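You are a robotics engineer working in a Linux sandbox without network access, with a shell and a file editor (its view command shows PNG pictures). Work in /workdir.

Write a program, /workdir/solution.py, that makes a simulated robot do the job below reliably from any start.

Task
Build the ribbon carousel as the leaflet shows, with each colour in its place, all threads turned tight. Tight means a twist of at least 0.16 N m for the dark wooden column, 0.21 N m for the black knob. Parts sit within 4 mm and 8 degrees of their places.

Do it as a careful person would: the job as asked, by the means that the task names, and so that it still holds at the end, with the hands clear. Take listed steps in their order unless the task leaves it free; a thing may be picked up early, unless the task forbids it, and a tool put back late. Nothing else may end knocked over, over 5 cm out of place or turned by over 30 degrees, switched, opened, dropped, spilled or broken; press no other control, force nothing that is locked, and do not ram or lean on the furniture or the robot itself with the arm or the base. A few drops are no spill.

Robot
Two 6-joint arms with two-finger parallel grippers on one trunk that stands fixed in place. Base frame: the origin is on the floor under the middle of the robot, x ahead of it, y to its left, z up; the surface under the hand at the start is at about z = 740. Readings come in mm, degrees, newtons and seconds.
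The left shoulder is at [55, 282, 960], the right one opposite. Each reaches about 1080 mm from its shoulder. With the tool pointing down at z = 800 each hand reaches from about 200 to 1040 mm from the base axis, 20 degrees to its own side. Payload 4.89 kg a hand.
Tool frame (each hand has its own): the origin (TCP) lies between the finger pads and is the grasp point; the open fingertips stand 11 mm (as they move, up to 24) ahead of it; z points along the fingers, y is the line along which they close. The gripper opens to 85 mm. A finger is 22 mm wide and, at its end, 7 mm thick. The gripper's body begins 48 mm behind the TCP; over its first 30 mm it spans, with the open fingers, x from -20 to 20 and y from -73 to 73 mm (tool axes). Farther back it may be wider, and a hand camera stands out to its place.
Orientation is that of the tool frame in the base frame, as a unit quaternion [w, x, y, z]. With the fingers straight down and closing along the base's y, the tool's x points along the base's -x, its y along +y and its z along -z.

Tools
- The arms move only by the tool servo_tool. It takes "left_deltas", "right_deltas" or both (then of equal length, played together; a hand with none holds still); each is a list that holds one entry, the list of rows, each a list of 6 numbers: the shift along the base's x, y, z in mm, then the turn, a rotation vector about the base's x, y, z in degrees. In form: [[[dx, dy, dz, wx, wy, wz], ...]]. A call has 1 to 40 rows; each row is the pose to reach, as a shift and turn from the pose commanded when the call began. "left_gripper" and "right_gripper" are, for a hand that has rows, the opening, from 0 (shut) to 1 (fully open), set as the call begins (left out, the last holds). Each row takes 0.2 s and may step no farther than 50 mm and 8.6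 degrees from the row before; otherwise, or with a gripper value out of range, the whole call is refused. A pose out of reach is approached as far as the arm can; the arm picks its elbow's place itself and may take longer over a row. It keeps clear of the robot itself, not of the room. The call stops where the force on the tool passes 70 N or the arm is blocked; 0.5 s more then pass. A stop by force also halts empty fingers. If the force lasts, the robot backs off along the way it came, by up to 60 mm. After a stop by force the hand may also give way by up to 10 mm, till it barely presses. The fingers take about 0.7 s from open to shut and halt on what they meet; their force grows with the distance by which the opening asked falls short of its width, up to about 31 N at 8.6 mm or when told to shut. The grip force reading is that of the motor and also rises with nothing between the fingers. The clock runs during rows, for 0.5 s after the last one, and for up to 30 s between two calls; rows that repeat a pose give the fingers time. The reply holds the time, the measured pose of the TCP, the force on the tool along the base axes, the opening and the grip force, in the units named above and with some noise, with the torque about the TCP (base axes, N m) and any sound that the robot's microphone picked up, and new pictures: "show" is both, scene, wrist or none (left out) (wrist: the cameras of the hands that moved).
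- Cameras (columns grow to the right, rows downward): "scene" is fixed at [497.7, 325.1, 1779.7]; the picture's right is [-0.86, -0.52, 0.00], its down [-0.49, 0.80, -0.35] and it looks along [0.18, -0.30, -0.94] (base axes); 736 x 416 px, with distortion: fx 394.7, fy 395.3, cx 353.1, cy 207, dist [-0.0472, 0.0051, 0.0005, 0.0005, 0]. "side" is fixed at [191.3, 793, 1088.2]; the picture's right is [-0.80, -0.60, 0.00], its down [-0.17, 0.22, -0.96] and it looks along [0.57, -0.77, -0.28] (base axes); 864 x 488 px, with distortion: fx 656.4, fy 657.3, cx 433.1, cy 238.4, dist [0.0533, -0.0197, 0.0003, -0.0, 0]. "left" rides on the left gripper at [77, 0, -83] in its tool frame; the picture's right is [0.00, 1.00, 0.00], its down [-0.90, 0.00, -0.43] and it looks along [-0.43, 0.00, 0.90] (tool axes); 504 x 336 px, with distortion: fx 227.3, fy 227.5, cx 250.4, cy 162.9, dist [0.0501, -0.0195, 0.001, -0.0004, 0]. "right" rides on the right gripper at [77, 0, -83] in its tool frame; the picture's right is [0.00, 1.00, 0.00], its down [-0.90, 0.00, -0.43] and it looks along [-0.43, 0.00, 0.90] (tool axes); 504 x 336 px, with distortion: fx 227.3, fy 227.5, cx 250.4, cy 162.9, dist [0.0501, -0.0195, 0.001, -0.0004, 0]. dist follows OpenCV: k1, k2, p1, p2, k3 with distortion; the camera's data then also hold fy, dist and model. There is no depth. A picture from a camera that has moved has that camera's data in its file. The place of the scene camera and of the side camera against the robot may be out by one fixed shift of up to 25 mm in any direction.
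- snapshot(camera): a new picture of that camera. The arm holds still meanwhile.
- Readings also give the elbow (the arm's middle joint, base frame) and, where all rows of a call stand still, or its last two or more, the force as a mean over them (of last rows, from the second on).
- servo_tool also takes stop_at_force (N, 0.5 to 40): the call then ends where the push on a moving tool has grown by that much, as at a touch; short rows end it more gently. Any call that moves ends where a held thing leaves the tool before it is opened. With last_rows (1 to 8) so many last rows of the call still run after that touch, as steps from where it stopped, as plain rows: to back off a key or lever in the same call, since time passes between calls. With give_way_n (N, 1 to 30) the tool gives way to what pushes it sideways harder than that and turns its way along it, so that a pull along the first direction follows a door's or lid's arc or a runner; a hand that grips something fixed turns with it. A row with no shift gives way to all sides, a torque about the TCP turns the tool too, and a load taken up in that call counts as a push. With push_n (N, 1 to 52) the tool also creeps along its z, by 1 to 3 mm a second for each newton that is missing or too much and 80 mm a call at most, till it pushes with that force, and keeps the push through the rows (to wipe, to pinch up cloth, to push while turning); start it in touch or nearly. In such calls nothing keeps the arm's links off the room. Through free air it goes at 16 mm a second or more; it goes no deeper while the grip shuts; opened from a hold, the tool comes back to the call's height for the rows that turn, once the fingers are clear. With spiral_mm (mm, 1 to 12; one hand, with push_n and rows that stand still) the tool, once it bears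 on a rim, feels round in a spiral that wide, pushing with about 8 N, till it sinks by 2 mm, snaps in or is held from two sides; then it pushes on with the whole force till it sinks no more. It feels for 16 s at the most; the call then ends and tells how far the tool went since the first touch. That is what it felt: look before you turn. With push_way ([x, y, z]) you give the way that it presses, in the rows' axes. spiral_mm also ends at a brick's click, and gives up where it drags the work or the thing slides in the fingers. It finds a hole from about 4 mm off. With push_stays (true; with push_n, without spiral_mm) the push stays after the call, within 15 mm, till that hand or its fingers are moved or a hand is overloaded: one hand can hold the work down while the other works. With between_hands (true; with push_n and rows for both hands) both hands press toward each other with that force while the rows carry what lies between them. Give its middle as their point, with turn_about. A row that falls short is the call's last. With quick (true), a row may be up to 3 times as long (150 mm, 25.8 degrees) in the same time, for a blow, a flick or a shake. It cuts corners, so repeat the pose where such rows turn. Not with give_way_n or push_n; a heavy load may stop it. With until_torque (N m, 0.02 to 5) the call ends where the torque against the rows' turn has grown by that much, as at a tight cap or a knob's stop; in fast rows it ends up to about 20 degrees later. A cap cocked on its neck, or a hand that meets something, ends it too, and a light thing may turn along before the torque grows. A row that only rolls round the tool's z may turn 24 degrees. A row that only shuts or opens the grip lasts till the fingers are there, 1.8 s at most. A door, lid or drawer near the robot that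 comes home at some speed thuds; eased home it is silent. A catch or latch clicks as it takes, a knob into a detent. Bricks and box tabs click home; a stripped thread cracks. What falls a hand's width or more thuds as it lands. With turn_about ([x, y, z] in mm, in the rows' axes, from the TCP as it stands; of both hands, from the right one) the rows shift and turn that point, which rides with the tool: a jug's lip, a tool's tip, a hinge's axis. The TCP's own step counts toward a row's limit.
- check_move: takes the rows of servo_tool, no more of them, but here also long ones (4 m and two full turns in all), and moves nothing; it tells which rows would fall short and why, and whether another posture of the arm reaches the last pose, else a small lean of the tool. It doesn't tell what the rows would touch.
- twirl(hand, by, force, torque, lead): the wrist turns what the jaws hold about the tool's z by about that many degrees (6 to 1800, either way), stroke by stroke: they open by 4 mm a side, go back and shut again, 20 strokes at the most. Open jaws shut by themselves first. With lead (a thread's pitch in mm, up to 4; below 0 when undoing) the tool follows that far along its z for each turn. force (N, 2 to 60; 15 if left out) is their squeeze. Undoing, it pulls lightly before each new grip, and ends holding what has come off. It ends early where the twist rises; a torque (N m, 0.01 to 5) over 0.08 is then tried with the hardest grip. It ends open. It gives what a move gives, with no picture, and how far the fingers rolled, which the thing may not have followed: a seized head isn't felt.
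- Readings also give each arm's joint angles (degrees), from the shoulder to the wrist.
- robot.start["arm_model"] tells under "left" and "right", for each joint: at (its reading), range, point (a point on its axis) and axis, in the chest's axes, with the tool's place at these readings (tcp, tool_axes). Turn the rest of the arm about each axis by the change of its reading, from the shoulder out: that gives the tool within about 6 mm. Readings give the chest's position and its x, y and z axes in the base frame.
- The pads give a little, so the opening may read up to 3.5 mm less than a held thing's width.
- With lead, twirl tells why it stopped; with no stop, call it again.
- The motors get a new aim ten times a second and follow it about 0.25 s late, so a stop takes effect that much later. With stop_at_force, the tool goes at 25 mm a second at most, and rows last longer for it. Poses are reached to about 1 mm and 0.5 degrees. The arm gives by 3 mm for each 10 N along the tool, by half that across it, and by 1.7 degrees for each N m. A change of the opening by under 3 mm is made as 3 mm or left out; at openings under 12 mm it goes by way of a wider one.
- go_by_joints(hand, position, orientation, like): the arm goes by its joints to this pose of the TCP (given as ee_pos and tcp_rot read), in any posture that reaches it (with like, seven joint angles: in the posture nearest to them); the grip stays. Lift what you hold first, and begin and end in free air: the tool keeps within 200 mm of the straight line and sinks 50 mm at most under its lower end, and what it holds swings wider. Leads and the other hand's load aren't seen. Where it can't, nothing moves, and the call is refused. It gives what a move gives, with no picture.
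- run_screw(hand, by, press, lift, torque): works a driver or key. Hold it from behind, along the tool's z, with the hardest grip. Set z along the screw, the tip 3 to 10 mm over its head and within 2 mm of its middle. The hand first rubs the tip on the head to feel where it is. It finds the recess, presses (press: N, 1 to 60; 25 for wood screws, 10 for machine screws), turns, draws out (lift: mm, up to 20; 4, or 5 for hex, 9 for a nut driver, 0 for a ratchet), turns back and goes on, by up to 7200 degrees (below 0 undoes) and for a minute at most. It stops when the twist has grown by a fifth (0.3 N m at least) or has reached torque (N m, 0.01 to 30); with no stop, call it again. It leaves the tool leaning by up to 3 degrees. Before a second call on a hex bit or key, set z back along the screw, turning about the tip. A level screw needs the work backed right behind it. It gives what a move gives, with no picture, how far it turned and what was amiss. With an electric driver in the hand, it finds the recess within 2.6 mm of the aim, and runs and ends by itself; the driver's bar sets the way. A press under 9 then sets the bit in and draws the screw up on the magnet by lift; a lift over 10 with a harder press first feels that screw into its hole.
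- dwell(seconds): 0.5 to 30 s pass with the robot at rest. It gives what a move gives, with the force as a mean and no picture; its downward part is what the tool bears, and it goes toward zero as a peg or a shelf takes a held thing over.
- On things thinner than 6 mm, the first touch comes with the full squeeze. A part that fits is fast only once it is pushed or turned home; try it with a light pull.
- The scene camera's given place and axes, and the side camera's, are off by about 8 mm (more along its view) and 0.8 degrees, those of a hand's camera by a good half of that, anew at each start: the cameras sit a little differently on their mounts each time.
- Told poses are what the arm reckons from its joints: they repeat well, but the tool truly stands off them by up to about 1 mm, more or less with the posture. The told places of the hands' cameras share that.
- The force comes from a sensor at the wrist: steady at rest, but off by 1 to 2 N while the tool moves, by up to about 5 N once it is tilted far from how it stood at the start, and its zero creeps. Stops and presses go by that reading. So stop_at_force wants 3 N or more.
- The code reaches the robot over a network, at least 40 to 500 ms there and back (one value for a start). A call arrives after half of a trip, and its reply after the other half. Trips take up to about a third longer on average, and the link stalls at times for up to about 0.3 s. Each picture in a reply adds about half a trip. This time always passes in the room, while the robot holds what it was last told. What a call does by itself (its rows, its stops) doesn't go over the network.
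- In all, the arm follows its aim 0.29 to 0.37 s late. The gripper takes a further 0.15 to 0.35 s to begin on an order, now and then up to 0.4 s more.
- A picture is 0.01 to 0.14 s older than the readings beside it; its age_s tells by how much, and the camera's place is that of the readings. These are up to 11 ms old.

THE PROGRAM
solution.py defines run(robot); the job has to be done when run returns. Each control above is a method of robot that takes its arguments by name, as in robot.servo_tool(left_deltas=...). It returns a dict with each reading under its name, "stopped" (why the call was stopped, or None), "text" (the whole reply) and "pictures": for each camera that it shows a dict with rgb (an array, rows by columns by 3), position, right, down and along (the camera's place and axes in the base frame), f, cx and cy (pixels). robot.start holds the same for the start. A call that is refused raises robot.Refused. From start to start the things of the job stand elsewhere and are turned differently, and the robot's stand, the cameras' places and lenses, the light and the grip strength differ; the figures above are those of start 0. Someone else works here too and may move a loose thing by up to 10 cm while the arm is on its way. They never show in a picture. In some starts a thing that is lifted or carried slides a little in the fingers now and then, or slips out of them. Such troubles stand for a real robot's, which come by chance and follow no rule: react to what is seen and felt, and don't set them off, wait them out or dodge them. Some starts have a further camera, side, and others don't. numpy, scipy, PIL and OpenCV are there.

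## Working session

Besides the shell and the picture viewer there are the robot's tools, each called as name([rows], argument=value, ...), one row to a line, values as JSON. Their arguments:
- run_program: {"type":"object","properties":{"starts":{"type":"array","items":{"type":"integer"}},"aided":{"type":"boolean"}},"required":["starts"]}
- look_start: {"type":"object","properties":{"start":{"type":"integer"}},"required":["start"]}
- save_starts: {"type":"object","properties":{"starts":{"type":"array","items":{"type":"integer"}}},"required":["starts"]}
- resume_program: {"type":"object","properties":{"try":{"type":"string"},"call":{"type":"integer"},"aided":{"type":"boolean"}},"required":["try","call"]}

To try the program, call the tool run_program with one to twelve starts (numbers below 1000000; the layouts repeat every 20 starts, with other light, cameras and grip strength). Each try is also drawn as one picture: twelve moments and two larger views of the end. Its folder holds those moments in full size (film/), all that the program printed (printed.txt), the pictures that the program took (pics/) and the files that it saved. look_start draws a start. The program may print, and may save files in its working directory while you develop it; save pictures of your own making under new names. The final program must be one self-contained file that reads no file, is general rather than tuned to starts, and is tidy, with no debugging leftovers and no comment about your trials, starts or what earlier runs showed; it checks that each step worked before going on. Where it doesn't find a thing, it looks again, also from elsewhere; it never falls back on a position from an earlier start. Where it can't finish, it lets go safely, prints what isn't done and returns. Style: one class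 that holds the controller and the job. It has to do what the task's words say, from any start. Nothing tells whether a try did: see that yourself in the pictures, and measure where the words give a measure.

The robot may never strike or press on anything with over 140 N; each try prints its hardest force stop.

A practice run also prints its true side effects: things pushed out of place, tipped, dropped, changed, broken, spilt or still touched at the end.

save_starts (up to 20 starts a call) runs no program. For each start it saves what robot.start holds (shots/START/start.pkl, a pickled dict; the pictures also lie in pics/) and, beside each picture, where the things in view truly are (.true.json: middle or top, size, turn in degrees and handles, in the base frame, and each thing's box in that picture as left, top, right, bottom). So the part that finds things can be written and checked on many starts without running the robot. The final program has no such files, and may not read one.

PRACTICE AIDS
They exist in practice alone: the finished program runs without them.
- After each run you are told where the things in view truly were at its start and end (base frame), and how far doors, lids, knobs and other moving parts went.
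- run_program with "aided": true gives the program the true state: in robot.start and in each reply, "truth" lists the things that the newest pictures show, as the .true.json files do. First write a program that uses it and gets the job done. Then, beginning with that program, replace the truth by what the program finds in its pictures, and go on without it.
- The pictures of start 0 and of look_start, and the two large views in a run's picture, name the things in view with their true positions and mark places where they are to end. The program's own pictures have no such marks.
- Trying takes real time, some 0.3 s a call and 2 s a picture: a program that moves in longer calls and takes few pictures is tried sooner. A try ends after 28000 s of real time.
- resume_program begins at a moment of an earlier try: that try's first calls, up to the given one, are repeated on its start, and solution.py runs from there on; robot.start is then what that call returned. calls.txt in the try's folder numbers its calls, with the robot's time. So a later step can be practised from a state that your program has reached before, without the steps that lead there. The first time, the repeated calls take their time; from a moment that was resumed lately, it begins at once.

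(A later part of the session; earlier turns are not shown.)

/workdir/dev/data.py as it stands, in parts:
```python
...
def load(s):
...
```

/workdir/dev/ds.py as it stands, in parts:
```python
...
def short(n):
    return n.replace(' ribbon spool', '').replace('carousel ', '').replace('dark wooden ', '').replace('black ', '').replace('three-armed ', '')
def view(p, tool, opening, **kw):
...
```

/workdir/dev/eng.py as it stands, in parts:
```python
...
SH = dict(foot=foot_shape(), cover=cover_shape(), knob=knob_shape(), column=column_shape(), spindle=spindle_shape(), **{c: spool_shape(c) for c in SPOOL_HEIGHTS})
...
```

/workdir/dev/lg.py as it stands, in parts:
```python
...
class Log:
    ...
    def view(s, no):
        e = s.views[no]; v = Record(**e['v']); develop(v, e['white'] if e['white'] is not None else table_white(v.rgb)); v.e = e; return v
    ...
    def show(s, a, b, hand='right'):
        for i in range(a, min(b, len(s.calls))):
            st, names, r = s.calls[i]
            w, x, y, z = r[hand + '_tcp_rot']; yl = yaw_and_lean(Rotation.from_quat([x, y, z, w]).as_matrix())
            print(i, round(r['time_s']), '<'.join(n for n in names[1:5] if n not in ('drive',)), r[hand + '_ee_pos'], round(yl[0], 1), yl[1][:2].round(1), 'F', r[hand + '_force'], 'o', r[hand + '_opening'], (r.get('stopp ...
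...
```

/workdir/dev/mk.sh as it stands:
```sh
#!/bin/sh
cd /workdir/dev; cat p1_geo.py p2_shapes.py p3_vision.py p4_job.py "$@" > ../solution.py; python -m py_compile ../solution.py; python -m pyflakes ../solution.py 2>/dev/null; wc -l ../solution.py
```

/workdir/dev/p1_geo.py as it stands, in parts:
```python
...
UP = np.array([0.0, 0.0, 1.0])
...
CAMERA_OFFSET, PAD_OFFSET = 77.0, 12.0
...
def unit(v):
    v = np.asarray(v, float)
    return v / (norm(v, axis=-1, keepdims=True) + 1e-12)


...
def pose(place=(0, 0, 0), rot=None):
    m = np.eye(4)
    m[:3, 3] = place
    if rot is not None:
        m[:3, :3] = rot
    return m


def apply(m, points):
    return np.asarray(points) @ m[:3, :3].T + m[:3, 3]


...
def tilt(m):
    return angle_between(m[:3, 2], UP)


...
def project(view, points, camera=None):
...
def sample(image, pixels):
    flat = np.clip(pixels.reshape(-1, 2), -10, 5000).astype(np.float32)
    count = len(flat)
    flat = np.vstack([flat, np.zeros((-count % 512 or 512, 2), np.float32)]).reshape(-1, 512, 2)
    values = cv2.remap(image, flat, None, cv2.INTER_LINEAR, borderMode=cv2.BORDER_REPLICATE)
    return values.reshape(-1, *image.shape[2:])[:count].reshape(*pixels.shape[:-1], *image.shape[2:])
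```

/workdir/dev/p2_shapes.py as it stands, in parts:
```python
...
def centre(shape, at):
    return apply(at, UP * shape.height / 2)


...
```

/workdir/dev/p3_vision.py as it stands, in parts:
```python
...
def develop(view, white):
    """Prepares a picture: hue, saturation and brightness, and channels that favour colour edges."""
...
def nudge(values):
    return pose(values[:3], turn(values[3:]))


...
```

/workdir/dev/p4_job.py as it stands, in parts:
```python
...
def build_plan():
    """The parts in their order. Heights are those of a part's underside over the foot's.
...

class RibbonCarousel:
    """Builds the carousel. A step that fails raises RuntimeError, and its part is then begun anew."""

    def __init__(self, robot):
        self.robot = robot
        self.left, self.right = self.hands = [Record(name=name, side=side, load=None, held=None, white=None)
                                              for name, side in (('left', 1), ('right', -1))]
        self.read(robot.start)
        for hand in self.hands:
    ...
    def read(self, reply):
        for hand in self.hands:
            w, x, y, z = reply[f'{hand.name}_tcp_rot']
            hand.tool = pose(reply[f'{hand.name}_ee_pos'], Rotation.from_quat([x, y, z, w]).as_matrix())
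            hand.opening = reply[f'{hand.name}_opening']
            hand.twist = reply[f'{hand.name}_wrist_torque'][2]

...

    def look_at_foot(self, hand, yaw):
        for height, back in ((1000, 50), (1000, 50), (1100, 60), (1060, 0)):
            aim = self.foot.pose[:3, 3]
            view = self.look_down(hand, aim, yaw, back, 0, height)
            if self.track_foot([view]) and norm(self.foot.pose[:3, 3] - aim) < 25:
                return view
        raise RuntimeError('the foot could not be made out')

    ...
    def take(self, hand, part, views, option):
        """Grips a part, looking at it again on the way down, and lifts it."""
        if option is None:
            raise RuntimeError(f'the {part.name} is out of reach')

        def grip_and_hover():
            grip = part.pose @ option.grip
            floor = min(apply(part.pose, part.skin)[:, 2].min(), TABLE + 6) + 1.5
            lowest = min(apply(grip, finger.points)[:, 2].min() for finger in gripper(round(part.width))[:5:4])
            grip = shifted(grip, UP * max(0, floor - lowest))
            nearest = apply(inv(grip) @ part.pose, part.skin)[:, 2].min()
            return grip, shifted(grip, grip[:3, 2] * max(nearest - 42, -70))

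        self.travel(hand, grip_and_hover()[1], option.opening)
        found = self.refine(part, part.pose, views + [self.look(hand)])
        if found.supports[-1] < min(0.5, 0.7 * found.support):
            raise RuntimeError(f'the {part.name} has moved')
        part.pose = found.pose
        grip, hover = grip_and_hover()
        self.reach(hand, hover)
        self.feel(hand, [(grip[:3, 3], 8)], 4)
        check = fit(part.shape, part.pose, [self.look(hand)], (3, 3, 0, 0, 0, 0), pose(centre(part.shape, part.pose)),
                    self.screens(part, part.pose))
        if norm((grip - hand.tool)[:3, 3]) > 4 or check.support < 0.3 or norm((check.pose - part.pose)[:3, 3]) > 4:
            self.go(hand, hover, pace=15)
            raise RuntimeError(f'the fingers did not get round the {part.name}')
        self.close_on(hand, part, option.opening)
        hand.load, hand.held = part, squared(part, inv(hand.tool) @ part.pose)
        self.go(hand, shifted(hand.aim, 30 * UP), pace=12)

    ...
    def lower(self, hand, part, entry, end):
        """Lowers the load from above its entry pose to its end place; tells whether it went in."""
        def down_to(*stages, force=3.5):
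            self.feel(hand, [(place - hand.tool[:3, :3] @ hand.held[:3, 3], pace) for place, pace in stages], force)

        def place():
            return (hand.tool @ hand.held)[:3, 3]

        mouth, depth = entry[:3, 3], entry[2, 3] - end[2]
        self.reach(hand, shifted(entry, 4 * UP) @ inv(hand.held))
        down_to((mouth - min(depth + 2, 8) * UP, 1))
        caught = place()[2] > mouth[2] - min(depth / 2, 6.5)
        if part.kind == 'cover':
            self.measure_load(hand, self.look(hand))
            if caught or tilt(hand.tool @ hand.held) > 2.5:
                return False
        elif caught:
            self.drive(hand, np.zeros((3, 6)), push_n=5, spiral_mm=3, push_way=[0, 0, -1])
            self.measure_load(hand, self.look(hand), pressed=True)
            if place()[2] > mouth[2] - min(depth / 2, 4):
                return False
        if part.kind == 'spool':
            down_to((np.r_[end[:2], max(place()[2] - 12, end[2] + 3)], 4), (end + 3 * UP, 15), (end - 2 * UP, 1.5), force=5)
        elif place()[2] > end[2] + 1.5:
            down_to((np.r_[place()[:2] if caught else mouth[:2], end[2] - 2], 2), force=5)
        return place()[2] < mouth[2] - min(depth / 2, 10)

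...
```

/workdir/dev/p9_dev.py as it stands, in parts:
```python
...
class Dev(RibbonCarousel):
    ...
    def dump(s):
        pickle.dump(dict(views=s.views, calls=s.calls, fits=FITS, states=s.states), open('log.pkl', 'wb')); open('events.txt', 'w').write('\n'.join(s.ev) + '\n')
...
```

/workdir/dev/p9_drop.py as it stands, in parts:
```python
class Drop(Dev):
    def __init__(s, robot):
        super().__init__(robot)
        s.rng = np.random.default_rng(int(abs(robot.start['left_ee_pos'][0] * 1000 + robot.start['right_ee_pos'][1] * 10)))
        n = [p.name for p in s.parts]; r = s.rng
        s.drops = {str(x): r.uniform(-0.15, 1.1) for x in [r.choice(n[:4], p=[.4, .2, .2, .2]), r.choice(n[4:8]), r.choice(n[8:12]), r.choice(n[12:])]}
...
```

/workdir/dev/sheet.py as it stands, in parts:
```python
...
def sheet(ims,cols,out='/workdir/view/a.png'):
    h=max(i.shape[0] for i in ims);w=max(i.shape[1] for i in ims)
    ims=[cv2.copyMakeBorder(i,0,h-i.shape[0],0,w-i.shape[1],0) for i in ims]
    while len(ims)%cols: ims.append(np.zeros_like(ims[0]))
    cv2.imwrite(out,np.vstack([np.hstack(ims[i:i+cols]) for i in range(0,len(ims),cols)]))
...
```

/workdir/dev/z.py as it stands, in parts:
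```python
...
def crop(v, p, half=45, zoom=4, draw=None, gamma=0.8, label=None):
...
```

View /workdir/view/a.png

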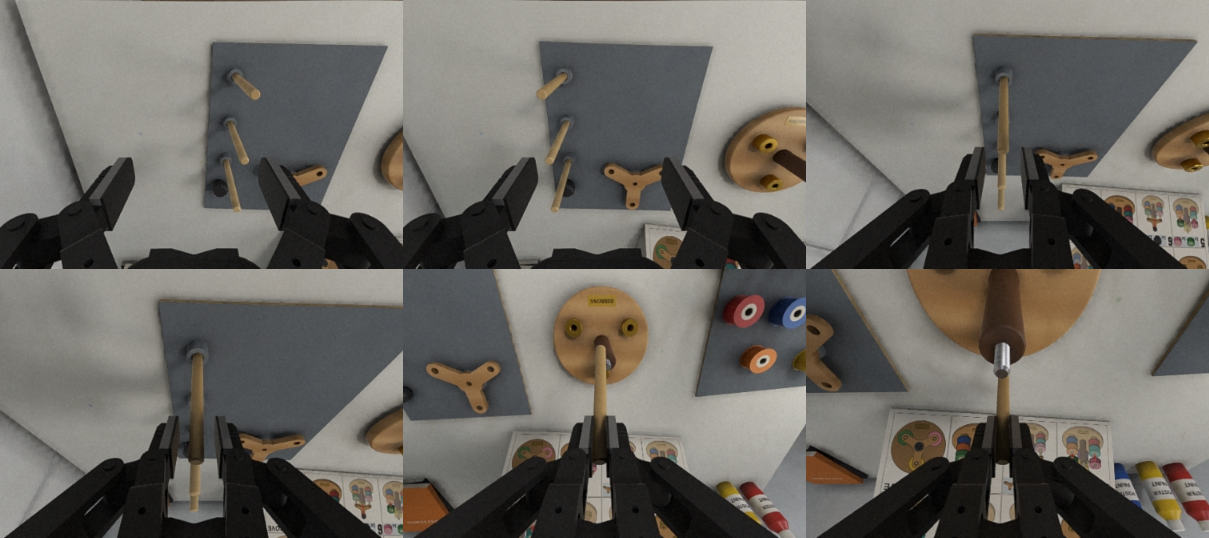

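```bash
cd /workdir/dev; grep -H "left the fingers\|has moved" ../runs/01[2-5]_*/printed.txt | sed 's/..\/runs\///; s/printed.txt:Trouble://'; python - <<'E'
from lg import *
import glob
for d in sorted(glob.glob('/workdir/runs/01[2-6]_start*')):
    try: L = Log(d.split('/')[-1])
    except Exception as e: continue
    for i, c in enumerate(L.calls):
        if 'left the tool' in (c[2].get('stopped') or '') and 'look_at_foot' not in c[1][1:2]:
            h = 'left' if 'left_deltas' in c[2]['opts'] else 'right'
            j = max(k for k in range(i) if 'close_on' in L.calls[k][1]) if any('close_on' in L.calls[k][1] for k in range(i)) else i
            print(d[-12:], c[0], 'dt %.1f' % (c[2]['time_s'] - L.calls[j][2]['time_s']), 'moved', np.subtract(c[2][h + '_ee_pos'], L.calls[j][2][h + '_ee_pos']).round(), c[1][1:4])
L = Log('016_start102'); L.show(168, 173); L.show(184, 188)
print([t for t in L.views[[i for i, e in enumerate(L.views) if e['call'] <= 169][-1]]['truth'] if 'spindle' in t['name']])
E
```

```text
014_start68/ the orange spool has moved.
014_start69/ the purple spool left the fingers.
014_start70/ the purple spool has moved.
014_start71/ the blue spool has moved.
014_start73/ the black knob has moved.
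015_start84/ the dark wooden column left the fingers.
015_start98/ the blue spool has moved.
015_start99/ the orange spool has moved.
/014_start69 purple spool dt 3.2 moved [0. 0. 0.] ['go', 'travel', 'look_from']
/015_start84 dark wooden column dt 5.2 moved [ 17. 161. 155.] ['go', 'travel', 'look_from']
168 318 go<travel<look_from<look_down [728.8, 33.9, 926.6] -0.5 [-0.2  0.2] F [0.3, 0.2, -0.4] o 85.1 
169 319 stay<look<look_from<look_down [728.8, 33.8, 926.6] -0.3 [0.  0.2] F [-0.2, 1.2, 0.3] o 85.1 
170 324 go<travel<take<stand_up [697.0, -26.3, 926.9] -87.6 [-1.9 -0.4] F [0.8, 0.8, -0.4] o 26.1 
171 325 go<travel<take<stand_up [696.5, -26.8, 822.4] -87.6 [-2.   0.2] F [1.1, -0.5, 0.4] o 26.1 stopped in row 3 (right hand): the force on the to
172 327 go<travel<look_from<look_down [696.9, -26.3, 928.6] -87.5 [-2.1 -0. ] F [0.1, 0.1, -0.5] o 26.1 
184 349 stay<look<look_from<look_down [727.9, 27.5, 926.2] -0.0 [ 0. -0.] F [0.1, 0.9, 0.7] o 85.1 
185 353 go<travel<take<stand_up [695.3, -25.1, 927.1] -88.1 [-0.4 -0.1] F [0.3, 1.0, 0.3] o 26.1 
186 355 go<travel<take<stand_up [696.4, -25.7, 823.8] -87.9 [-0.4 -0.1] F [-0.2, 0.5, 2.4] o 26.4 stopped in row 3 (right hand): the force on the to
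187 356 go<travel<look_from<look_down [695.9, -25.4, 927.4] -87.9 [-0.4 -0.1] F [0.5, 0.1, -0.2] o 26.1 
[{'name': 'wooden spindle', 'centre': [542.0, -350.0, 807.0], 'size': [10.0, 10.0, 122.0], 'yaw': -94.0, 'tilt': 0, 'foot_top_z': [746.0, 868.0]}, {'name': 'wooden spindle', 'centre': [617.0, -355.0, 807.0], 'size': [10.0, 10.0, 122.0], 'yaw': -94.0, 'tilt': 0, 'foot_top_z': [746.0, 868.0]}, {'name': 'wooden spindle', 'centre': [692.0, -28.0, 781.0], 'size': [10.0, 10.0, 122.0], 'yaw': -177.0, 'tilt': 90, 'foot_top_z': [775.0, 787.0]}]
```

```bash
cd /workdir/dev; f(){ echo "== $1"; grep -v "twist\|begin\| tip " ../runs/016_start$1/events.txt | cut -c1-165 | sed 's/np.float64//g' | grep "$2" | head -$3; }; f 100 spindle 12; f 101 spindle 12; f 105 spindle 7; f 103 "right spindle" 22; f 109 "right spindle" 5
```

```text
== 100
 249 c121 back spindle: take yaw/lean -0.0 [  0. -12.   0.] pitch 12.0 open 26 at [ 652.44 -294.02  745.75] tilt 0.0
 264 c131 back spindle: DROP 0.1 [ 660.46 -259.63  899.18] foot [710.89  71.71]
 266 c132 back spindle: NOTE heard thud
 267 c133 back spindle: TROUBLE the back spindle left the fingers
 278 c141 back spindle: take yaw/lean 84.6 [-0.49  0.05  0.  ] pitch 90.0 open 26 at [ 666.73 -162.87  749.84] tilt 90.5
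 303 c155 back spindle: set_down [ 539.77 -178.06  749.85] [ 1. -0. -0.]
 309 c160 back spindle: take yaw/lean -0.05 [ 0.05 55.09  0.  ] pitch 35.0 open 26 at [ 538.77 -178.07  751.62] tilt 90.09
 328 c171 back spindle: load moved [ 7.42  0.53 10.65] [-0.36 -0.01 -0.  ] 0.7 view 42
 334 c175 back spindle: load moved [-5.4  -0.06  1.9 ] [-0.01 -6.   -0.  ] 0.81 view 43
 340 c178 back spindle: lower True  off [ 0.49 -0.26  3.57] tilt 0.22 yaw 73.88
 351 c186 back spindle: confirm False [ 0.62  0.07 -0.33] tilt 0.02 ((0.18), 45) foot [(0.83), (0.92), (0.79)] [710.02  72.09
 351 c186 back spindle: confirm False [ 0.5  -0.67  0.1 ] tilt 0.0 ((0.16), 50) foot [(0.83), (0.92), (0.79)] [710.02  72.09]
== 101
 238 c137 back spindle: take yaw/lean 0.0 [0. 0. 0.] pitch 0.0 open 26 at [ 666.17 -379.12  745.84] tilt 0.0
 251 c147 back spindle: DROP 0.0 [ 666.14 -378.4   901.83] foot [701.67  -9.7 ]
 252 c148 back spindle: NOTE heard thud
 254 c149 back spindle: TROUBLE the back spindle left the fingers
 264 c157 back spindle: take yaw/lean 79.96 [-0.63  0.11  0.  ] pitch 90.0 open 26 at [ 687.1  -278.6   751.42] tilt 90.64
 286 c171 back spindle: set_down [ 590.67 -260.21  750.11] [1.   0.01 0.  ]
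 294 c176 back spindle: take yaw/lean 0.6 [-0.    0.03  0.  ] pitch 90.0 open 26 at [ 589.79 -260.15  751.43] tilt 90.03
 312 c190 back spindle: set_down [ 590.81 -259.48  752.03] [ 1.   -0.   -0.01]
 318 c195 back spindle: take yaw/lean 0.3 [-0.    0.01  0.  ] pitch 90.0 open 26 at [ 590.18 -259.5   750.56] tilt 90.01
 337 c209 back spindle: set_down [ 590.59 -259.9   751.48] [ 1. -0.  0.]
 343 c214 back spindle: take yaw/lean 0.24 [ 0.   -0.01  0.  ] pitch 90.0 open 26 at [ 590.2  -259.95  752.11] tilt 89.99
 361 c228 back spindle: set_down [ 590.91 -259.76  751.69] [ 1.  0. -0.]
== 105
 237 c121 back spindle: take yaw/lean 0.0 [-0. -0.  0.] pitch 0.0 open 26 at [ 687.6  -291.18  746.45] tilt 0.0
 250 c131 back spindle: DROP 0.07 [ 687.26 -264.6   900.36] foot [649.57  91.28]
 251 c132 back spindle: NOTE heard thud
 253 c133 back spindle: TROUBLE the back spindle left the fingers
 275 c147 back spindle: take yaw/lean 89.8 [-0.59  0.    0.  ] pitch 90.0 open 26 at [ 549.56 -220.75  751.02] tilt 90.59
 299 c161 back spindle: set_down [492.91 -39.87 751.01] [ 0.77 -0.64  0.  ]
 305 c166 back spindle: take yaw/lean -39.36 [32.16 39.21  0.  ] pitch 35.0 open 26 at [492.36 -39.44 745.57] tilt 85.71
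== 103
 422 c209 right spindle: take yaw/lean -0.0 [ 0. -0.  0.] pitch 0.0 open 26 at [ 609.91 -355.32  745.57] tilt 0.0
 444 c220 right spindle: load moved [-4.69  0.24 -0.29] [-0.08 -5.64  0.01] 0.8 view 50
 448 c223 right spindle: load moved [ 0.9   0.11 -0.89] [-0.05  0.46 -0.01] 0.76 view 51
 471 c227 right spindle: load moved [ 0.79 -0.02 -1.42] [-0.01  0.51 -0.  ] 0.75 view 52
 471 c227 right spindle: lower False spiral off [ 2.56  0.19 17.29] tilt 0.52 yaw -18.55
 504 c238 right spindle: lower False spiral off [-0.27  1.98 18.07] tilt 0.73 yaw -4.01
 532 c250 right spindle: lower False spiral off [ 1.78 -0.32  8.08] tilt 0.3 yaw -17.72
 534 c251 right spindle: TROUBLE the right spindle would not go into its place
 550 c260 right spindle: lower True  off [ 0.37 -0.13  4.71] tilt 0.09 yaw -17.72
 557 c265 right spindle: confirm True [-0.22  0.21 -2.19] tilt 0.14 ((0.74), 36) foot [(0.97)] [602.57  80.61] 57.35
== 109
 346 c174 right spindle: take yaw/lean -0.0 [ 0. -0.  0.] pitch 0.0 open 26 at [ 505.81 -314.13  746.07] tilt 0.0
 361 c184 right spindle: DROP 0.96 [577.07  79.23 883.77] foot [552.31  92.87]
 363 c185 right spindle: NOTE heard thud
 364 c186 right spindle: TROUBLE the right spindle left the fingers
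 455 c238 right spindle: TROUBLE the right spindle could not be made out
```

```bash
cd /workdir/dev; cat > s4.py <<'E'
from lg import *
import sys
L = Log(sys.argv[1]); sh = SH['spindle']; ims = []
for no in eval(sys.argv[2]):
    v = L.view(no); e = v.e; at = v.tool @ e['held']; c = centre(sh, at)
    ts = [t for t in e['truth'] if t['name'].startswith('wooden spindle') and norm(np.array(t['centre']) - c) < 30]
    print(no, v.fr, 'believed', c, 'tilt %.1f' % tilt(at), 'true', [(t['centre'], t['tilt']) for t in ts], 'tool tilt %.1f' % (180 - tilt(v.tool)))
    uv = project(v, apply(at, np.array([[0, 0, 0], [0, 0, 122.]])))
    ims.append(crop(v, np.array([250, 170]), 100, 2, [(uv, (0, 255, 0))], label=str(no)))
sheet(ims, 3)
E
python s4.py 016_start103 "range(50,56)"
```

```text
50 look_at_foot believed [628.09  72.18 962.75] tilt 0.4 true [([628.0, 72.0, 963.0], 0)] tool tilt 0.3
51 insert believed [627.51  32.27 845.13] tilt 0.2 true [([623.0, 33.0, 845.0], 5)] tool tilt 5.3
52 lower believed [631.17  32.37 836.8 ] tilt 0.1 true [([627.0, 33.0, 837.0], 6)] tool tilt 5.1
53 look_at_foot believed [633.02  79.66 963.17] tilt 4.8 true [([629.0, 79.0, 961.0], 1)] tool tilt 0.3
54 insert believed [627.38  32.26 844.47] tilt 0.1 true [([624.0, 32.0, 842.0], 5)] tool tilt 3.9
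55 lower believed [628.37  34.48 838.56] tilt 0.4 true [([627.0, 34.0, 837.0], 4)] tool tilt 3.8
```

View /workdir/view/a.png

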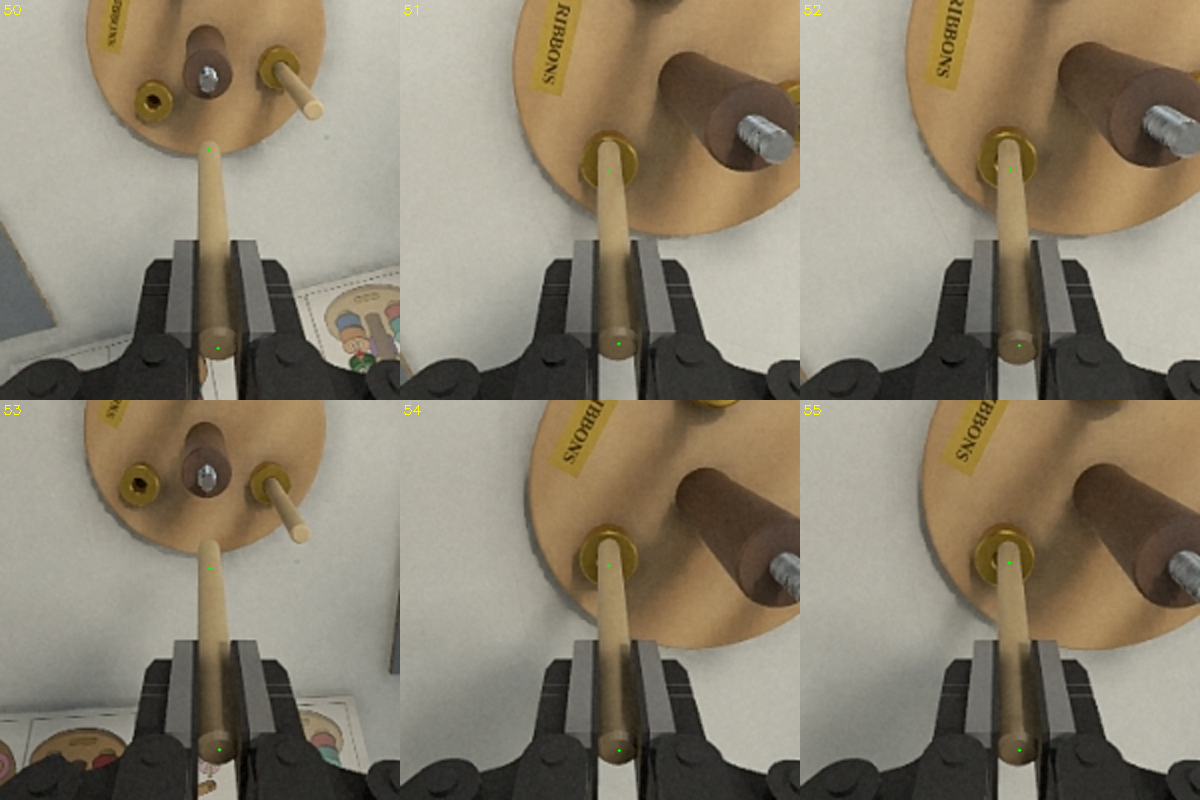

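```bash
cd /workdir/dev; cat > s5.py <<'E'
from lg import *
import glob, sys
exec(open('p4_job.py').read().split('class RibbonCarousel')[0])
PL = {p.name: p for p in build_plan()}
def tname(n): return 'wooden spindle' if 'spindle' in n else 'three-armed cover' if n == 'cover' else n.replace('spool', 'ribbon spool')
out = []
for run in sorted(glob.glob('/workdir/runs/01[456]_start*')):
    L = Log(os.path.basename(run)); first = None; last = None
    for no, e in enumerate(L.views):
        if not e['load']: first = None; continue
        if e['v']['fr'] == 'lower': first = 'stop'
        if first is None: first = e['held']; rows = []
        if isinstance(first, str): continue
        sh = PL[e['load']].shape; at = e['v']['tool'] @ first; c = centre(sh, at)
        if e['load'] == 'cover': c = c + 13.5 * at[:3, 0] * 0
        ts = [t for t in e['truth'] if t['name'] == tname(e['load']) and norm(np.array(t['centre']) - c) < 30]
        if not ts: continue
        d = ts[0]['centre'] - c; dt = min(ts[0]['tilt'], 180 - ts[0]['tilt']) - min(tilt(at), 180 - tilt(at))
        if e['load'] == 'cover': d[:2] = 0
        if e['load'] == 'black knob' or 'spool' in e['load']: lim = 2.5
        else: lim = 2.2
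        if (norm(d) > lim or abs(dt) > 2.5) and e['v']['fr'] in ('look_at_foot', 'insert'): out.append((run[-3:], e['load'][:9], e['v']['fr'][:4], no, (d @ e['v']['tool'][:3, :3]).round(0), round(dt), round(180 - tilt(first))))
for o in out: print(*o)
E
python s5.py | head -70
```

```text
t63 black kno look 129 [-0. -0. -1.] 8 0
t63 black kno inse 131 [-0. -1. -1.] 4 0
t67 black kno inse 136 [-1.  0. -0.] 3 35
t70 cover look 122 [-0. -0.  2.] 3 0
t70 cover inse 127 [-0.  0.  2.] -3 0
t71 black kno look 143 [ 1. -0.  0.] 4 35
t73 dark wood look 24 [-1. -0.  2.] 0 0
t73 black kno look 134 [ 2. -0.  1.] 22 35
t73 black kno inse 136 [ 2. -0.  2.] 78 35
t73 black kno look 156 [-0. -1. -1.] 90 0
t73 black kno inse 158 [-1. -0. -1.] 90 0
t79 black kno look 131 [-2. -0. -3.] 90 0
t79 black kno inse 133 [-2. -0. -3.] 76 0
t79 black kno look 150 [-1. -1. -1.] 27 0
t79 black kno inse 152 [-1. -0. -1.] 13 0
t83 cover inse 123 [0. 0. 2.] 4 0
t85 cover inse 122 [0. 0. 2.] 4 0
t92 dark wood look 24 [ 1.  0. 21.] 1 0
t92 dark wood inse 25 [ 0.  0. 22.] 0 0
108 back spin look 94 [-1. -0. -3.] 0 24
108 back spin inse 95 [-1.  0. -3.] 0 24
```

```bash
cd /workdir/dev; cat > s6.py <<'E'
from lg import *
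import glob
sh = SH['spindle']; D = []
for run in sorted(glob.glob('/workdir/runs/01[456]_start*')):
    L = Log(os.path.basename(run)); first = None
    for no, e in enumerate(L.views):
        if not e['load']: first = None
        if e['load'] and 'spindle' in e['load'] and e['v']['fr'] in ('look_at_foot', 'insert', 'lower'):
            first = e['held'] if first is None else first
            at = e['v']['tool'] @ first; c = centre(sh, at)
            ts = [t for t in e['truth'] if t['name'].startswith('wooden spindle') and norm(np.array(t['centre']) - c) < 30]
            if ts: D.append(dict(run=run[-3:], no=no, v=e['v'], white=e['white'], held=first, true=np.array(ts[0]['centre']), tilt=ts[0]['tilt'], poses=e['poses']))
pickle.dump(D, open('/tmp/s6.pkl', 'wb')); print(len(D))
E
python s6.py; cat > s7.py <<'E'
from lg import *
D = pickle.load(open('/tmp/s6.pkl', 'rb')); sh = SH['spindle']
def first_step(view, points, least, rising=False):
    tones = sample(view.tones, project(view, points))
    change = tones[6:] - tones[:-6]
    steps = (change[:, 0] if rising else norm(change, axis=1)) / (tones[6:, 0] + 0.2)
    peaks = np.flatnonzero((steps[:-1] > least) & (steps[:-1] >= steps[1:]))
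    return (peaks[0] + 3) if len(peaks) else None
import sys
R = []
for d in D:
    v = Record(**d['v']); develop(v, d['white']); at = v.tool @ d['held']; pads = v.tool @ pose(PAD_OFFSET * UP)
    tr = apply(inv(at), d['true']) - 61 * UP
    near = unit(apply(inv(at), v.camera[:3, 3]) * (1, 1, 0)) * 4
    tsw = -np.degrees(np.arctan2((v.tool[:3, :3].T @ at[:3, :3] @ (tr * (1, 1, 0)))[0], 43)) * -1
    b = np.arange(-30, 20.1, 0.5); res = []
    for least in (0.17, 0.2, 0.23):
        i = first_step(v, apply(at, -near + np.outer(122 + b, UP)), least, True); res.append(np.nan if i is None else b[i] - tr[2])
    at2 = at @ pose(UP * tr[2]); sw = np.arange(-12, 14.1, 0.2)
    pts = np.array([apply(pads @ nudge((0, 0, 0, 0, s, 0)) @ inv(pads) @ at2, near + 0.5 * UP) for s in sw])
    for least in (0.05, 0.07, 0.1):
        i = first_step(v, pts, least); res.append(np.nan if i is None else sw[i])
    R.append(res + [tsw, tr[2], 180 - tilt(d['held'])])
R = np.array(R)
for k, n in enumerate(('top .17', 'top .2', 'top .23', 'tip .05', 'tip .07', 'tip .1')):
    e = R[:, k] - (R[:, 6] * (abs(R[:, 6]) > 2) if k > 2 else 0); lim = 3 if k < 3 else 2
    print(n, 'median %.2f mad %.2f' % (np.nanmedian(e), np.nanmedian(abs(e - np.nanmedian(e)))), 'none', np.isnan(e).sum(), [(d['run'], d['no'], d['v']['fr'][:3], round(float(x)), int(r[8])) for d, x, r in zip(D, e, R) if abs(x) > lim])
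E
python s7.py
```

```text
213
top .17 median 0.01 mad 0.41 none 1 [('t68', 32, 'loo', -5, 11), ('t68', 33, 'ins', -5, 11), ('t68', 40, 'ins', -5, 12), ('t75', 33, 'ins', -11, 0), ('t75', 40, 'ins', -12, 0), ('t75', 46, 'loo', -11, 0), ('t75', 47, 'ins', -11, 0), ('t76', 46, 'loo', 7, 0), ('t76', 47, 'ins', 7, 0), ('t79', 46, 'loo', -11, 0), ('t83', 39, 'loo', -10, 0), ('t85', 40, 'ins', -11, 0), ('t91', 32, 'loo', -11, 0), ('t91', 33, 'ins', -10, 0), ('100', 42, 'loo', -13, 35), ('102', 84, 'loo', 4, 0), ('102', 85, 'ins', -10, 0), ('104', 38, 'loo', -10, 0), ('104', 39, 'ins', -10, 0), ('108', 33, 'ins', -4, 23), ('108', 95, 'ins', -3, 24), ('111', 36, 'loo', 6, 0), ('111', 51, 'loo', -10, 0)]
top .2 median 0.05 mad 0.37 none 1 [('t68', 32, 'loo', -5, 11), ('t68', 33, 'ins', -5, 11), ('t76', 46, 'loo', 7, 0), ('t76', 47, 'ins', 7, 0), ('100', 42, 'loo', -13, 35), ('102', 84, 'loo', 10, 0), ('107', 50, 'loo', 7, 0), ('108', 33, 'ins', -4, 23), ('108', 95, 'ins', -3, 24), ('111', 36, 'loo', 6, 0), ('111', 51, 'loo', 8, 0)]
top .23 median 0.06 mad 0.38 none 1 [('t68', 32, 'loo', -5, 11), ('t68', 33, 'ins', -5, 11), ('t76', 46, 'loo', 7, 0), ('t76', 47, 'ins', 7, 0), ('100', 42, 'loo', -13, 35), ('102', 84, 'loo', 10, 0), ('107', 43, 'loo', 6, 0), ('107', 50, 'loo', 7, 0), ('108', 33, 'ins', -4, 23), ('108', 95, 'ins', -3, 24), ('111', 36, 'loo', 8, 0), ('111', 51, 'loo', 8, 0)]
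tip .05 median 0.40 mad 0.20 none 0 [('t60', 33, 'ins', -5, 12), ('t63', 39, 'loo', 13, 0), ('t66', 41, 'low', -3, 0), ('t66', 47, 'loo', 12, 0), ('t66', 48, 'ins', -6, 0), ('t67', 39, 'loo', 5, 0), ('t68', 41, 'low', -7, 12), ('t68', 47, 'loo', 2, 0), ('t69', 46, 'loo', 8, 0), ('t69', 47, 'ins', -2, 0), ('t70', 33, 'ins', -2, 0), ('t71', 33, 'ins', -5, 0), ('t71', 48, 'low', -4, 0), ('t73', 46, 'loo', 5, 0), ('t75', 46, 'loo', 11, 0), ('t75', 47, 'ins', -2, 0), ('t76', 32, 'loo', 7, 0), ('t76', 47, 'ins', -2, 0), ('t81', 40, 'ins', -4, 0), ('t81', 48, 'low', -4, 0), ('t82', 34, 'low', -6, 0), ('t82', 35, 'loo', 4, 0), ('t82', 36, 'ins', 2, 0), ('t82', 43, 'ins', -4, 0), ('t83', 48, 'low', -5, 0), ('t84', 39, 'ins', -4, 0), ('t84', 40, 'low', -5, 0), ('t85', 33, 'ins', -2, 0), ('t87', 39, 'loo', 3, 0), ('t91', 33, 'ins', -5, 0), ('t99', 40, 'ins', -2, 0), ('t99', 47, 'ins', -2, 0), ('103', 43, 'loo', 11, 0), ('103', 58, 'low', -4, 0), ('103', 60, 'ins', -3, 0), ('106', 51, 'ins', -5, 0), ('107', 43, 'loo', 4, 0), ('108', 33, 'ins', 2, 23), ('108', 95, 'ins', 3, 24), ('108', 96, 'low', -8, 24), ('109', 41, 'low', -5, 0), ('111', 45, 'low', -5, 0)]
tip .07 median 0.60 mad 0.20 none 0 [('t60', 33, 'ins', -5, 12), ('t60', 46, 'loo', 5, 0), ('t63', 39, 'loo', 13, 0), ('t66', 41, 'low', -3, 0), ('t66', 47, 'loo', 12, 0), ('t67', 39, 'loo', 11, 0), ('t68', 41, 'low', -4, 12), ('t68', 47, 'loo', 2, 0), ('t69', 46, 'loo', 8, 0), ('t70', 33, 'ins', -2, 0), ('t71', 33, 'ins', -2, 0), ('t71', 48, 'low', -4, 0), ('t73', 46, 'loo', 11, 0), ('t75', 32, 'loo', 11, 0), ('t75', 46, 'loo', 11, 0), ('t76', 32, 'loo', 12, 0), ('t76', 46, 'loo', 12, 0), ('t81', 40, 'ins', -4, 0), ('t81', 48, 'low', -4, 0), ('t82', 34, 'low', -6, 0), ('t82', 35, 'loo', 4, 0), ('t82', 36, 'ins', 2, 0), ('t82',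 43, 'ins', -4, 0), ('t83', 48, 'low', -5, 0), ('t84', 39, 'ins', -4, 0), ('t84', 40, 'low', -5, 0), ('t85', 33, 'ins', -2, 0), ('t87', 39, 'loo', 3, 0), ('t91', 33, 'ins', -5, 0), ('t92', 32, 'loo', 12, 0), ('t92', 39, 'loo', 12, 0), ('t97', 32, 'loo', 12, 0), ('t97', 46, 'loo', 13, 0), ('t99', 47, 'ins', -2, 0), ('103', 43, 'loo', 11, 0), ('103', 53, 'loo', 12, 0), ('103', 58, 'low', -4, 0), ('106', 50, 'loo', 12, 0), ('107', 43, 'loo', 9, 0), ('107', 50, 'loo', 4, 0), ('108', 33, 'ins', 2, 23), ('108', 95, 'ins', 3, 24), ('108', 96, 'low', -8, 24), ('109', 39, 'loo', 5, 0), ('109', 41, 'low', -5, 0), ('111', 45, 'low', -5, 0)]
tip .1 median 0.60 mad 0.20 none 1 [('t60', 33, 'ins', -5, 12), ('t60', 46, 'loo', 5, 0), ('t63', 32, 'loo', 13, 0), ('t63', 39, 'loo', 13, 0), ('t63', 46, 'loo', 13, 0), ('t66', 41, 'low', -3, 0), ('t66', 47, 'loo', 12, 0), ('t67', 32, 'loo', 11, 0), ('t67', 39, 'loo', 11, 0), ('t67', 46, 'loo', 11, 0), ('t68', 41, 'low', -4, 12), ('t68', 47, 'loo', 2, 0), ('t69', 32, 'loo', 12, 0), ('t69', 39, 'loo', 8, 0), ('t69', 46, 'loo', 12, 0), ('t70', 32, 'loo', 13, 0), ('t70', 39, 'loo', 11, 0), ('t71', 39, 'loo', 12, 0), ('t71', 48, 'low', -4, 0), ('t73', 32, 'loo', 12, 0), ('t73', 39, 'loo', 13, 0), ('t73', 46, 'loo', 11, 0), ('t75', 32, 'loo', 11, 0), ('t75', 46, 'loo', 11, 0), ('t76', 32, 'loo', 12, 0), ('t76', 46, 'loo', 12, 0), ('t79', 32, 'loo', 8, 0), ('t82', 34, 'low', -3, 0), ('t82', 35, 'loo', 4, 0), ('t82', 36, 'ins', 2, 0), ('t83', 39, 'loo', 13, 0), ('t83', 48, 'low', -5, 0), ('t84', 39, 'ins', -4, 0), ('t84', 40, 'low', -5, 0), ('t84', 46, 'loo', 6, 0), ('t85', 39, 'loo', 12, 0), ('t87', 32, 'loo', 12, 0), ('t87', 39, 'loo', 3, 0), ('t92', 32, 'loo', 12, 0), ('t92', 39, 'loo', 12, 0), ('t92', 46, 'loo', 11, 0), ('t94', 32, 'loo', 13, 0),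 ('t94', 39, 'loo', 12, 0), ('t94', 46, 'loo', 11, 0), ('t97', 32, 'loo', 12, 0), ('t97', 39, 'loo', 11, 0), ('t97', 46, 'loo', 13, 0), ('t98', 39, 'loo', 13, 0), ('t99', 32, 'loo', 12, 0), ('103', 43, 'loo', 11, 0), ('103', 53, 'loo', 12, 0), ('103', 58, 'low', -4, 0), ('104', 45, 'loo', 12, 0), ('106', 50, 'loo', 12, 0), ('107', 36, 'loo', 13, 0), ('107', 43, 'loo', 9, 0), ('107', 50, 'loo', 8, 0), ('108', 33, 'ins', 2, 23), ('108', 95, 'ins', 3, 24), ('108', 96, 'low', -8, 24), ('109', 32, 'loo', 12, 0), ('109', 39, 'loo', 5, 0), ('109', 41, 'low', -5, 0), ('111', 45, 'low', -5, 0), ('111', 51, 'loo', 5, 0)]
```

```bash
cd /workdir/runs; grep -H "load moved" 01[56]_*/events.txt | grep -v spindle | sed 's/_start//; s/\/events.txt: *[0-9]* c[0-9]*//; s/  */ /g' | cut -c1-110 | head -30
```

```text
01583 cover: load moved [0.07 0.15 2.77] [-0.1 -4.05 0.21] 0.94 view 123
01584 teal spool: load moved [ 0.02 -0.01 -2.46] [-0.04 -0.22 -0. ] 0.9 view 92
01585 cover: load moved [ 0.02 -0.09 2.68] [-0.03 -3.72 -0.17] 0.92 view 122
01592 dark wooden column: load moved [ 0. 0.32 18.78] [-0.42 0.12 -0. ] 0.65 view 24
01592 dark wooden column: load moved [0.05 0.2 2.95] [-0.35 -0.07 -0. ] 0.85 view 25
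01592 cover: load moved [ 0.05 -0.06 1.79] [-0.06 -2.37 -0.15] 0.93 view 122
01594 red spool: load moved [-0.44 -0.13 1.67] [ 0.06 -0.29 0. ] 0.89 view 67
016107 yellow spool: load moved [ 0.98 -0.13 -0.96] [ 0.34 -0.09 0. ] 0.88 view 112
```

```bash
cd /workdir/dev; cat > s8.py <<'E'
from lg import *
D = pickle.load(open('/tmp/s6.pkl', 'rb')); sh = SH['spindle']
R = []
for d in D:
    v = Record(**d['v']); develop(v, d['white']); at = v.tool @ d['held']; pads = v.tool @ pose(PAD_OFFSET * UP)
    tr = apply(inv(at), d['true']) - 61 * UP
    near = unit(apply(inv(at), v.camera[:3, 3]) * (1, 1, 0)) * 4
    tsw = np.degrees(np.arctan2((v.tool[:3, :3].T @ at[:3, :3] @ (tr * (1, 1, 0)))[0], 43))
    at2 = at @ pose(UP * tr[2]); sw = np.arange(-12, 12.1, 0.2)
    pts = np.array([apply(pads @ nudge((0, 0, 0, 0, s, 0)) @ inv(pads) @ at2, near) for s in sw])
    tones = sample(v.tones, project(v, pts[:, None] + np.outer((0, -9, 9), pads[:3, 1])))
    along = norm(tones[8:, 0] - tones[:-8, 0], axis=1); across = norm(tones[:-8, 1:] - tones[:-8, :1], axis=2).min(1)
    res = []
    for a, b in ((0.1, 0.1), (0.15, 0.12), (0.2, 0.15), (0.25, 0.2)):
        pk = np.flatnonzero((along[:-1] > a) & (along[:-1] >= along[1:]) & (across[:-1] > b)); res.append(sw[pk[0] + 4] if len(pk) else np.nan)
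    R.append(res + [tsw, tr[2], 180 - tilt(d['held'])])
R = np.array(R); fr = np.array([d['v']['fr'] for d in D])
for k in range(4):
    e = R[:, k] - R[:, 4] * (abs(R[:, 4]) > 2)
    print(k, 'median %.2f mad %.2f' % (np.nanmedian(e), np.nanmedian(abs(e - np.nanmedian(e)))), 'none', [(f[:3], int(np.isnan(e[fr == f]).sum()), int((fr == f).sum())) for f in ('look_at_foot', 'insert', 'lower')], *[f"{d['run']}/{d['no']}{d['v']['fr'][:3]}:{x:.0f}" for d, x, r in zip(D, e, R) if abs(x) > 2 and d['v']['fr'] != 'lower'])
print([(d['run'], d['no'], round(r[4]), round(r[5])) for d, r in zip(D, R) if abs(r[4]) > 2 or abs(r[5]) > 3])
E
python s8.py
```

```text
0 median 0.40 mad 0.20 none [('loo', 51, 100), ('ins', 0, 100), ('low', 1, 13)] t60/33ins:-5 t60/46loo:5 t67/39loo:10 t68/47loo:2 t69/39loo:9 t71/46loo:8 t79/39loo:4 t79/46loo:7 t81/40ins:-4 t82/35loo:4 t84/39ins:-4 t84/46loo:11 t87/39loo:8 t87/46loo:9 t91/32loo:11 t99/47ins:-2 102/84loo:2 108/95ins:3 109/39loo:11 111/51loo:5
1 median 0.20 mad 0.20 none [('loo', 73, 100), ('ins', 0, 100), ('low', 1, 13)] t60/33ins:-5 t67/39loo:10 t68/47loo:8 t79/39loo:4 t79/46loo:11 t82/35loo:4 t82/49loo:4 t84/46loo:11 t84/53loo:3 104/52loo:3 108/95ins:3
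2 median 0.40 mad 0.20 none [('loo', 80, 100), ('ins', 1, 100), ('low', 1, 13)] t68/47loo:8 t79/39loo:7 t79/46loo:11 t82/35loo:4 t84/39ins:4 t84/53loo:6 t99/39loo:4 100/43ins:6 104/52loo:7 108/95ins:3
3 median 0.40 mad 0.20 none [('loo', 86, 100), ('ins', 3, 100), ('low', 4, 13)] t75/47ins:2 t76/39loo:6 t79/39loo:7 t82/43ins:5 t82/50ins:3 t84/39ins:4 t84/53loo:6 t98/33ins:2 t99/39loo:7 100/43ins:7 102/85ins:2 104/52loo:7 108/95ins:3
[('t82', 34, 3, 15), ('t82', 35, 2, 15), ('t82', 36, 2, 15), ('108', 94, 0, 3), ('108', 95, 0, 3), ('108', 96, 1, 4)]
```

```bash
cd /workdir/dev; python - <<'E'
from lg import *
import glob
seen = 0
for d in sorted(glob.glob('/workdir/runs/01[456]_start*')):
    L = Log(d.split('/')[-1])
    for i, c in enumerate(L.calls):
        if 'spiral_mm' in c[2].get('opts', {}):
            extra = {k: v for k, v in c[2].items() if not k.startswith(('left_', 'right_', 'chest', 'truth', 'opts', 'time'))}
            print(d[-3:], c[0][:7], 'dt %.0f' % (c[2]['time_s'] - L.calls[i - 1][2]['time_s']), np.subtract(c[2]['right_ee_pos'], L.calls[i - 1][2]['right_ee_pos']).round(1), str(extra)[:(330 if seen < 2 else 130)]); seen += 1
E
tail -2 ../runs/016_start103/calls.txt | cut -c1-200
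```

```text
t63 black k dt 9 [ 1.4 -0.8 -4.8] {'stopped': 'stopped in row 3 (right hand): it sank and bears again, or is held from two sides; the commanded pose is now the measured one', "right joints allow a turn about the tool's z of": [140.0, -200.0], 'the right tool went since the first touch': [1.3, -0.7, -3.9], 'stopped in row 3 (right hand)': 'it sank and bears again
t66 left sp dt 19 [  2.3   0.3 -14.3] {'stopped': None, "right joints allow a turn about the tool's z of": [150.0, -190.0], 'the right tool went since the first touch': [2.6, 0.4, -0.6]}
t66 black k dt 9 [ 1.5 -1.  -3.7] {'stopped': 'stopped in row 3 (right hand): it sank and bears again, or is held from two sides; the commanded pose is now the meas
t66 black k dt 7 [-1.  -0.3 -2.2] {'stopped': 'stopped in row 3 (right hand): it sank and bears again, or is held from two sides; the commanded pose is now the meas
t67 black k dt 10 [ 3.9  0.8 -4.3] {'stopped': 'stopped in row 3 (right hand): it sank and bears again, or is held from two sides; the commanded pose is now the meas
t68 left sp dt 19 [  0.    3.4 -14.5] {'stopped': None, "right joints allow a turn about the tool's z of": [140.0, -200.0], 'the right tool went since the first touch':
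t68 black k dt 13 [ 1.4  1.4 -4.9] {'stopped': 'stopped in row 3 (right hand): it sank and bears again, or is held from two sides; the commanded pose is now the meas
t70 black k dt 9 [ 2.3  0.9 -3.6] {'stopped': 'stopped in row 3 (right hand): it sank and bears again, or is held from two sides; the commanded pose is now the meas
t70 black k dt 5 [ 1.2  0.4 -0.3] {'stopped': 'stopped in row 3 (right hand): it sank and bears again, or is held from two sides; the commanded pose is now the meas
t70 black k dt 12 [ 5.8  2.5 -2.9] {'stopped': 'stopped in row 3 (right hand): it sank and bears again, or is held from two sides; the commanded pose is now the meas
t70 black k dt 7 [ 0.   0.  -0.1] {'stopped': 'stopped in row 3 (left hand): it sank and bears again, or is held from two sides; the commanded pose is now the measu
t71 right s dt 4 [  0.9  -0.3 -14.1] {'stopped': 'stopped in row 3 (right hand): it sank and bears again, or is held from two sides; the commanded pose is now the meas
t71 black k dt 9 [ 2.9  0.2 -4.8] {'stopped': 'stopped in row 3 (right hand): it sank and bears again, or is held from two sides; the commanded pose is now the meas
t73 orange  dt 17 [0. 0. 0.] {'stopped': None, "left joints allow a turn about the tool's z of": [190.0, -150.0], 'the left tool went since the first touch': [
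t73 black k dt 17 [-1.5 -1.8  0. ] {'stopped': None, "right joints allow a turn about the tool's z of": [150.0, -200.0], 'the right tool went since the first touch':
t73 black k dt 17 [-1.1 -2.7  0.1] {'stopped': None, "right joints allow a turn about the tool's z of": [150.0, -200.0], 'the right tool went since the first touch':
t73 black k dt 17 [-1.3 -2.2  0.1] {'stopped': None, "right joints allow a turn about the tool's z of": [150.0, -200.0], 'the right tool went since the first touch':
t75 black k dt 7 [-1.6 -0.6 -2.5] {'stopped': 'stopped in row 3 (right hand): it sank and bears again, or is held from two sides; the commanded pose is now the meas
t79 black k dt 18 [ 1.6 -0.6 -0.5] {'stopped': None, "right joints allow a turn about the tool's z of": [140.0, -200.0], 'the right tool went since the first touch':
t79 black k dt 8 [ 0.3  2.4 -0.3] {'stopped': 'stopped in row 3 (right hand): it sank and bears again, or is held from two sides; the commanded pose is now the meas
t79 black k dt 7 [-2.2  2.  -8.1] {'stopped': 'stopped in row 3 (right hand): it sank and bears again, or is held from two sides; the commanded pose is now the meas
t79 black k dt 6 [-2.2  0.4 -8.4] {'stopped': 'stopped in row 3 (right hand): it sank and bears again, or is held from two sides; the commanded pose is now the meas
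t81 right s dt 4 [  1.7   0.  -14. ] {'stopped': 'stopped in row 3 (right hand): it sank and bears again, or is held from two sides; the commanded pose is now the meas
t81 black k dt 7 [-1.2  0.1 -2.6] {'stopped': 'stopped in row 3 (right hand): it sank and bears again, or is held from two sides; the commanded pose is now the meas
t82 back sp dt 4 [ -0.1  -1.2 -15.5] {'stopped': 'stopped in row 3 (right hand): it sank and bears again, or is held from two sides; the commanded pose is now the meas
t83 right s dt 19 [  0.1  -0.7 -14.8] {'stopped': None, "right joints allow a turn about the tool's z of": [130.0, -220.0], 'the right tool went since the first touch':
t84 back sp dt 19 [  0.4  -0.5 -14.6] {'stopped': None, "right joints allow a turn about the tool's z of": [130.0, -210.0], 'the right tool went since the first touch':
t99 black k dt 6 [-0.7 -0.8 -3. ] {'stopped': 'stopped in row 3 (right hand): it sank and bears again, or is held from two sides; the commanded pose is now the meas
103 right s dt 18 [ 4.   0.4 -1.1] {'stopped': None, "right joints allow a turn about the tool's z of": [130.0, -220.0], 'the right tool went since the first touch':
103 right s dt 18 [ 1.6  2.1 -0.4] {'stopped': None, "right joints allow a turn about the tool's z of": [140.0, -200.0], 'the right tool went since the first touch':
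103 right s dt 12 [  2.6  -0.8 -11.3] {'stopped': 'stopped in row 3 (right hand): it sank and bears again, or is held from two sides; the commanded pose is now the meas
108 back sp dt 10 [ -4.1   0.1 -16.2] {'stopped': 'stopped in row 3 (right hand): it sank and bears again, or is held from two sides; the commanded pose is now the meas
109 left sp dt 19 [ -0.9  -3.2 -14.5] {'stopped': None, "right joints allow a turn about the tool's z of": [140.0, -200.0], 'the right tool went since the first touch':
111 left sp dt 4 [  0.3   0.2 -13.9] {'stopped': 'stopped in row 3 (right hand): it sank and bears again, or is held from two sides; the commanded pose is now the meas
693 1388.9 s servo_tool
694 1392.6 s servo_tool
```

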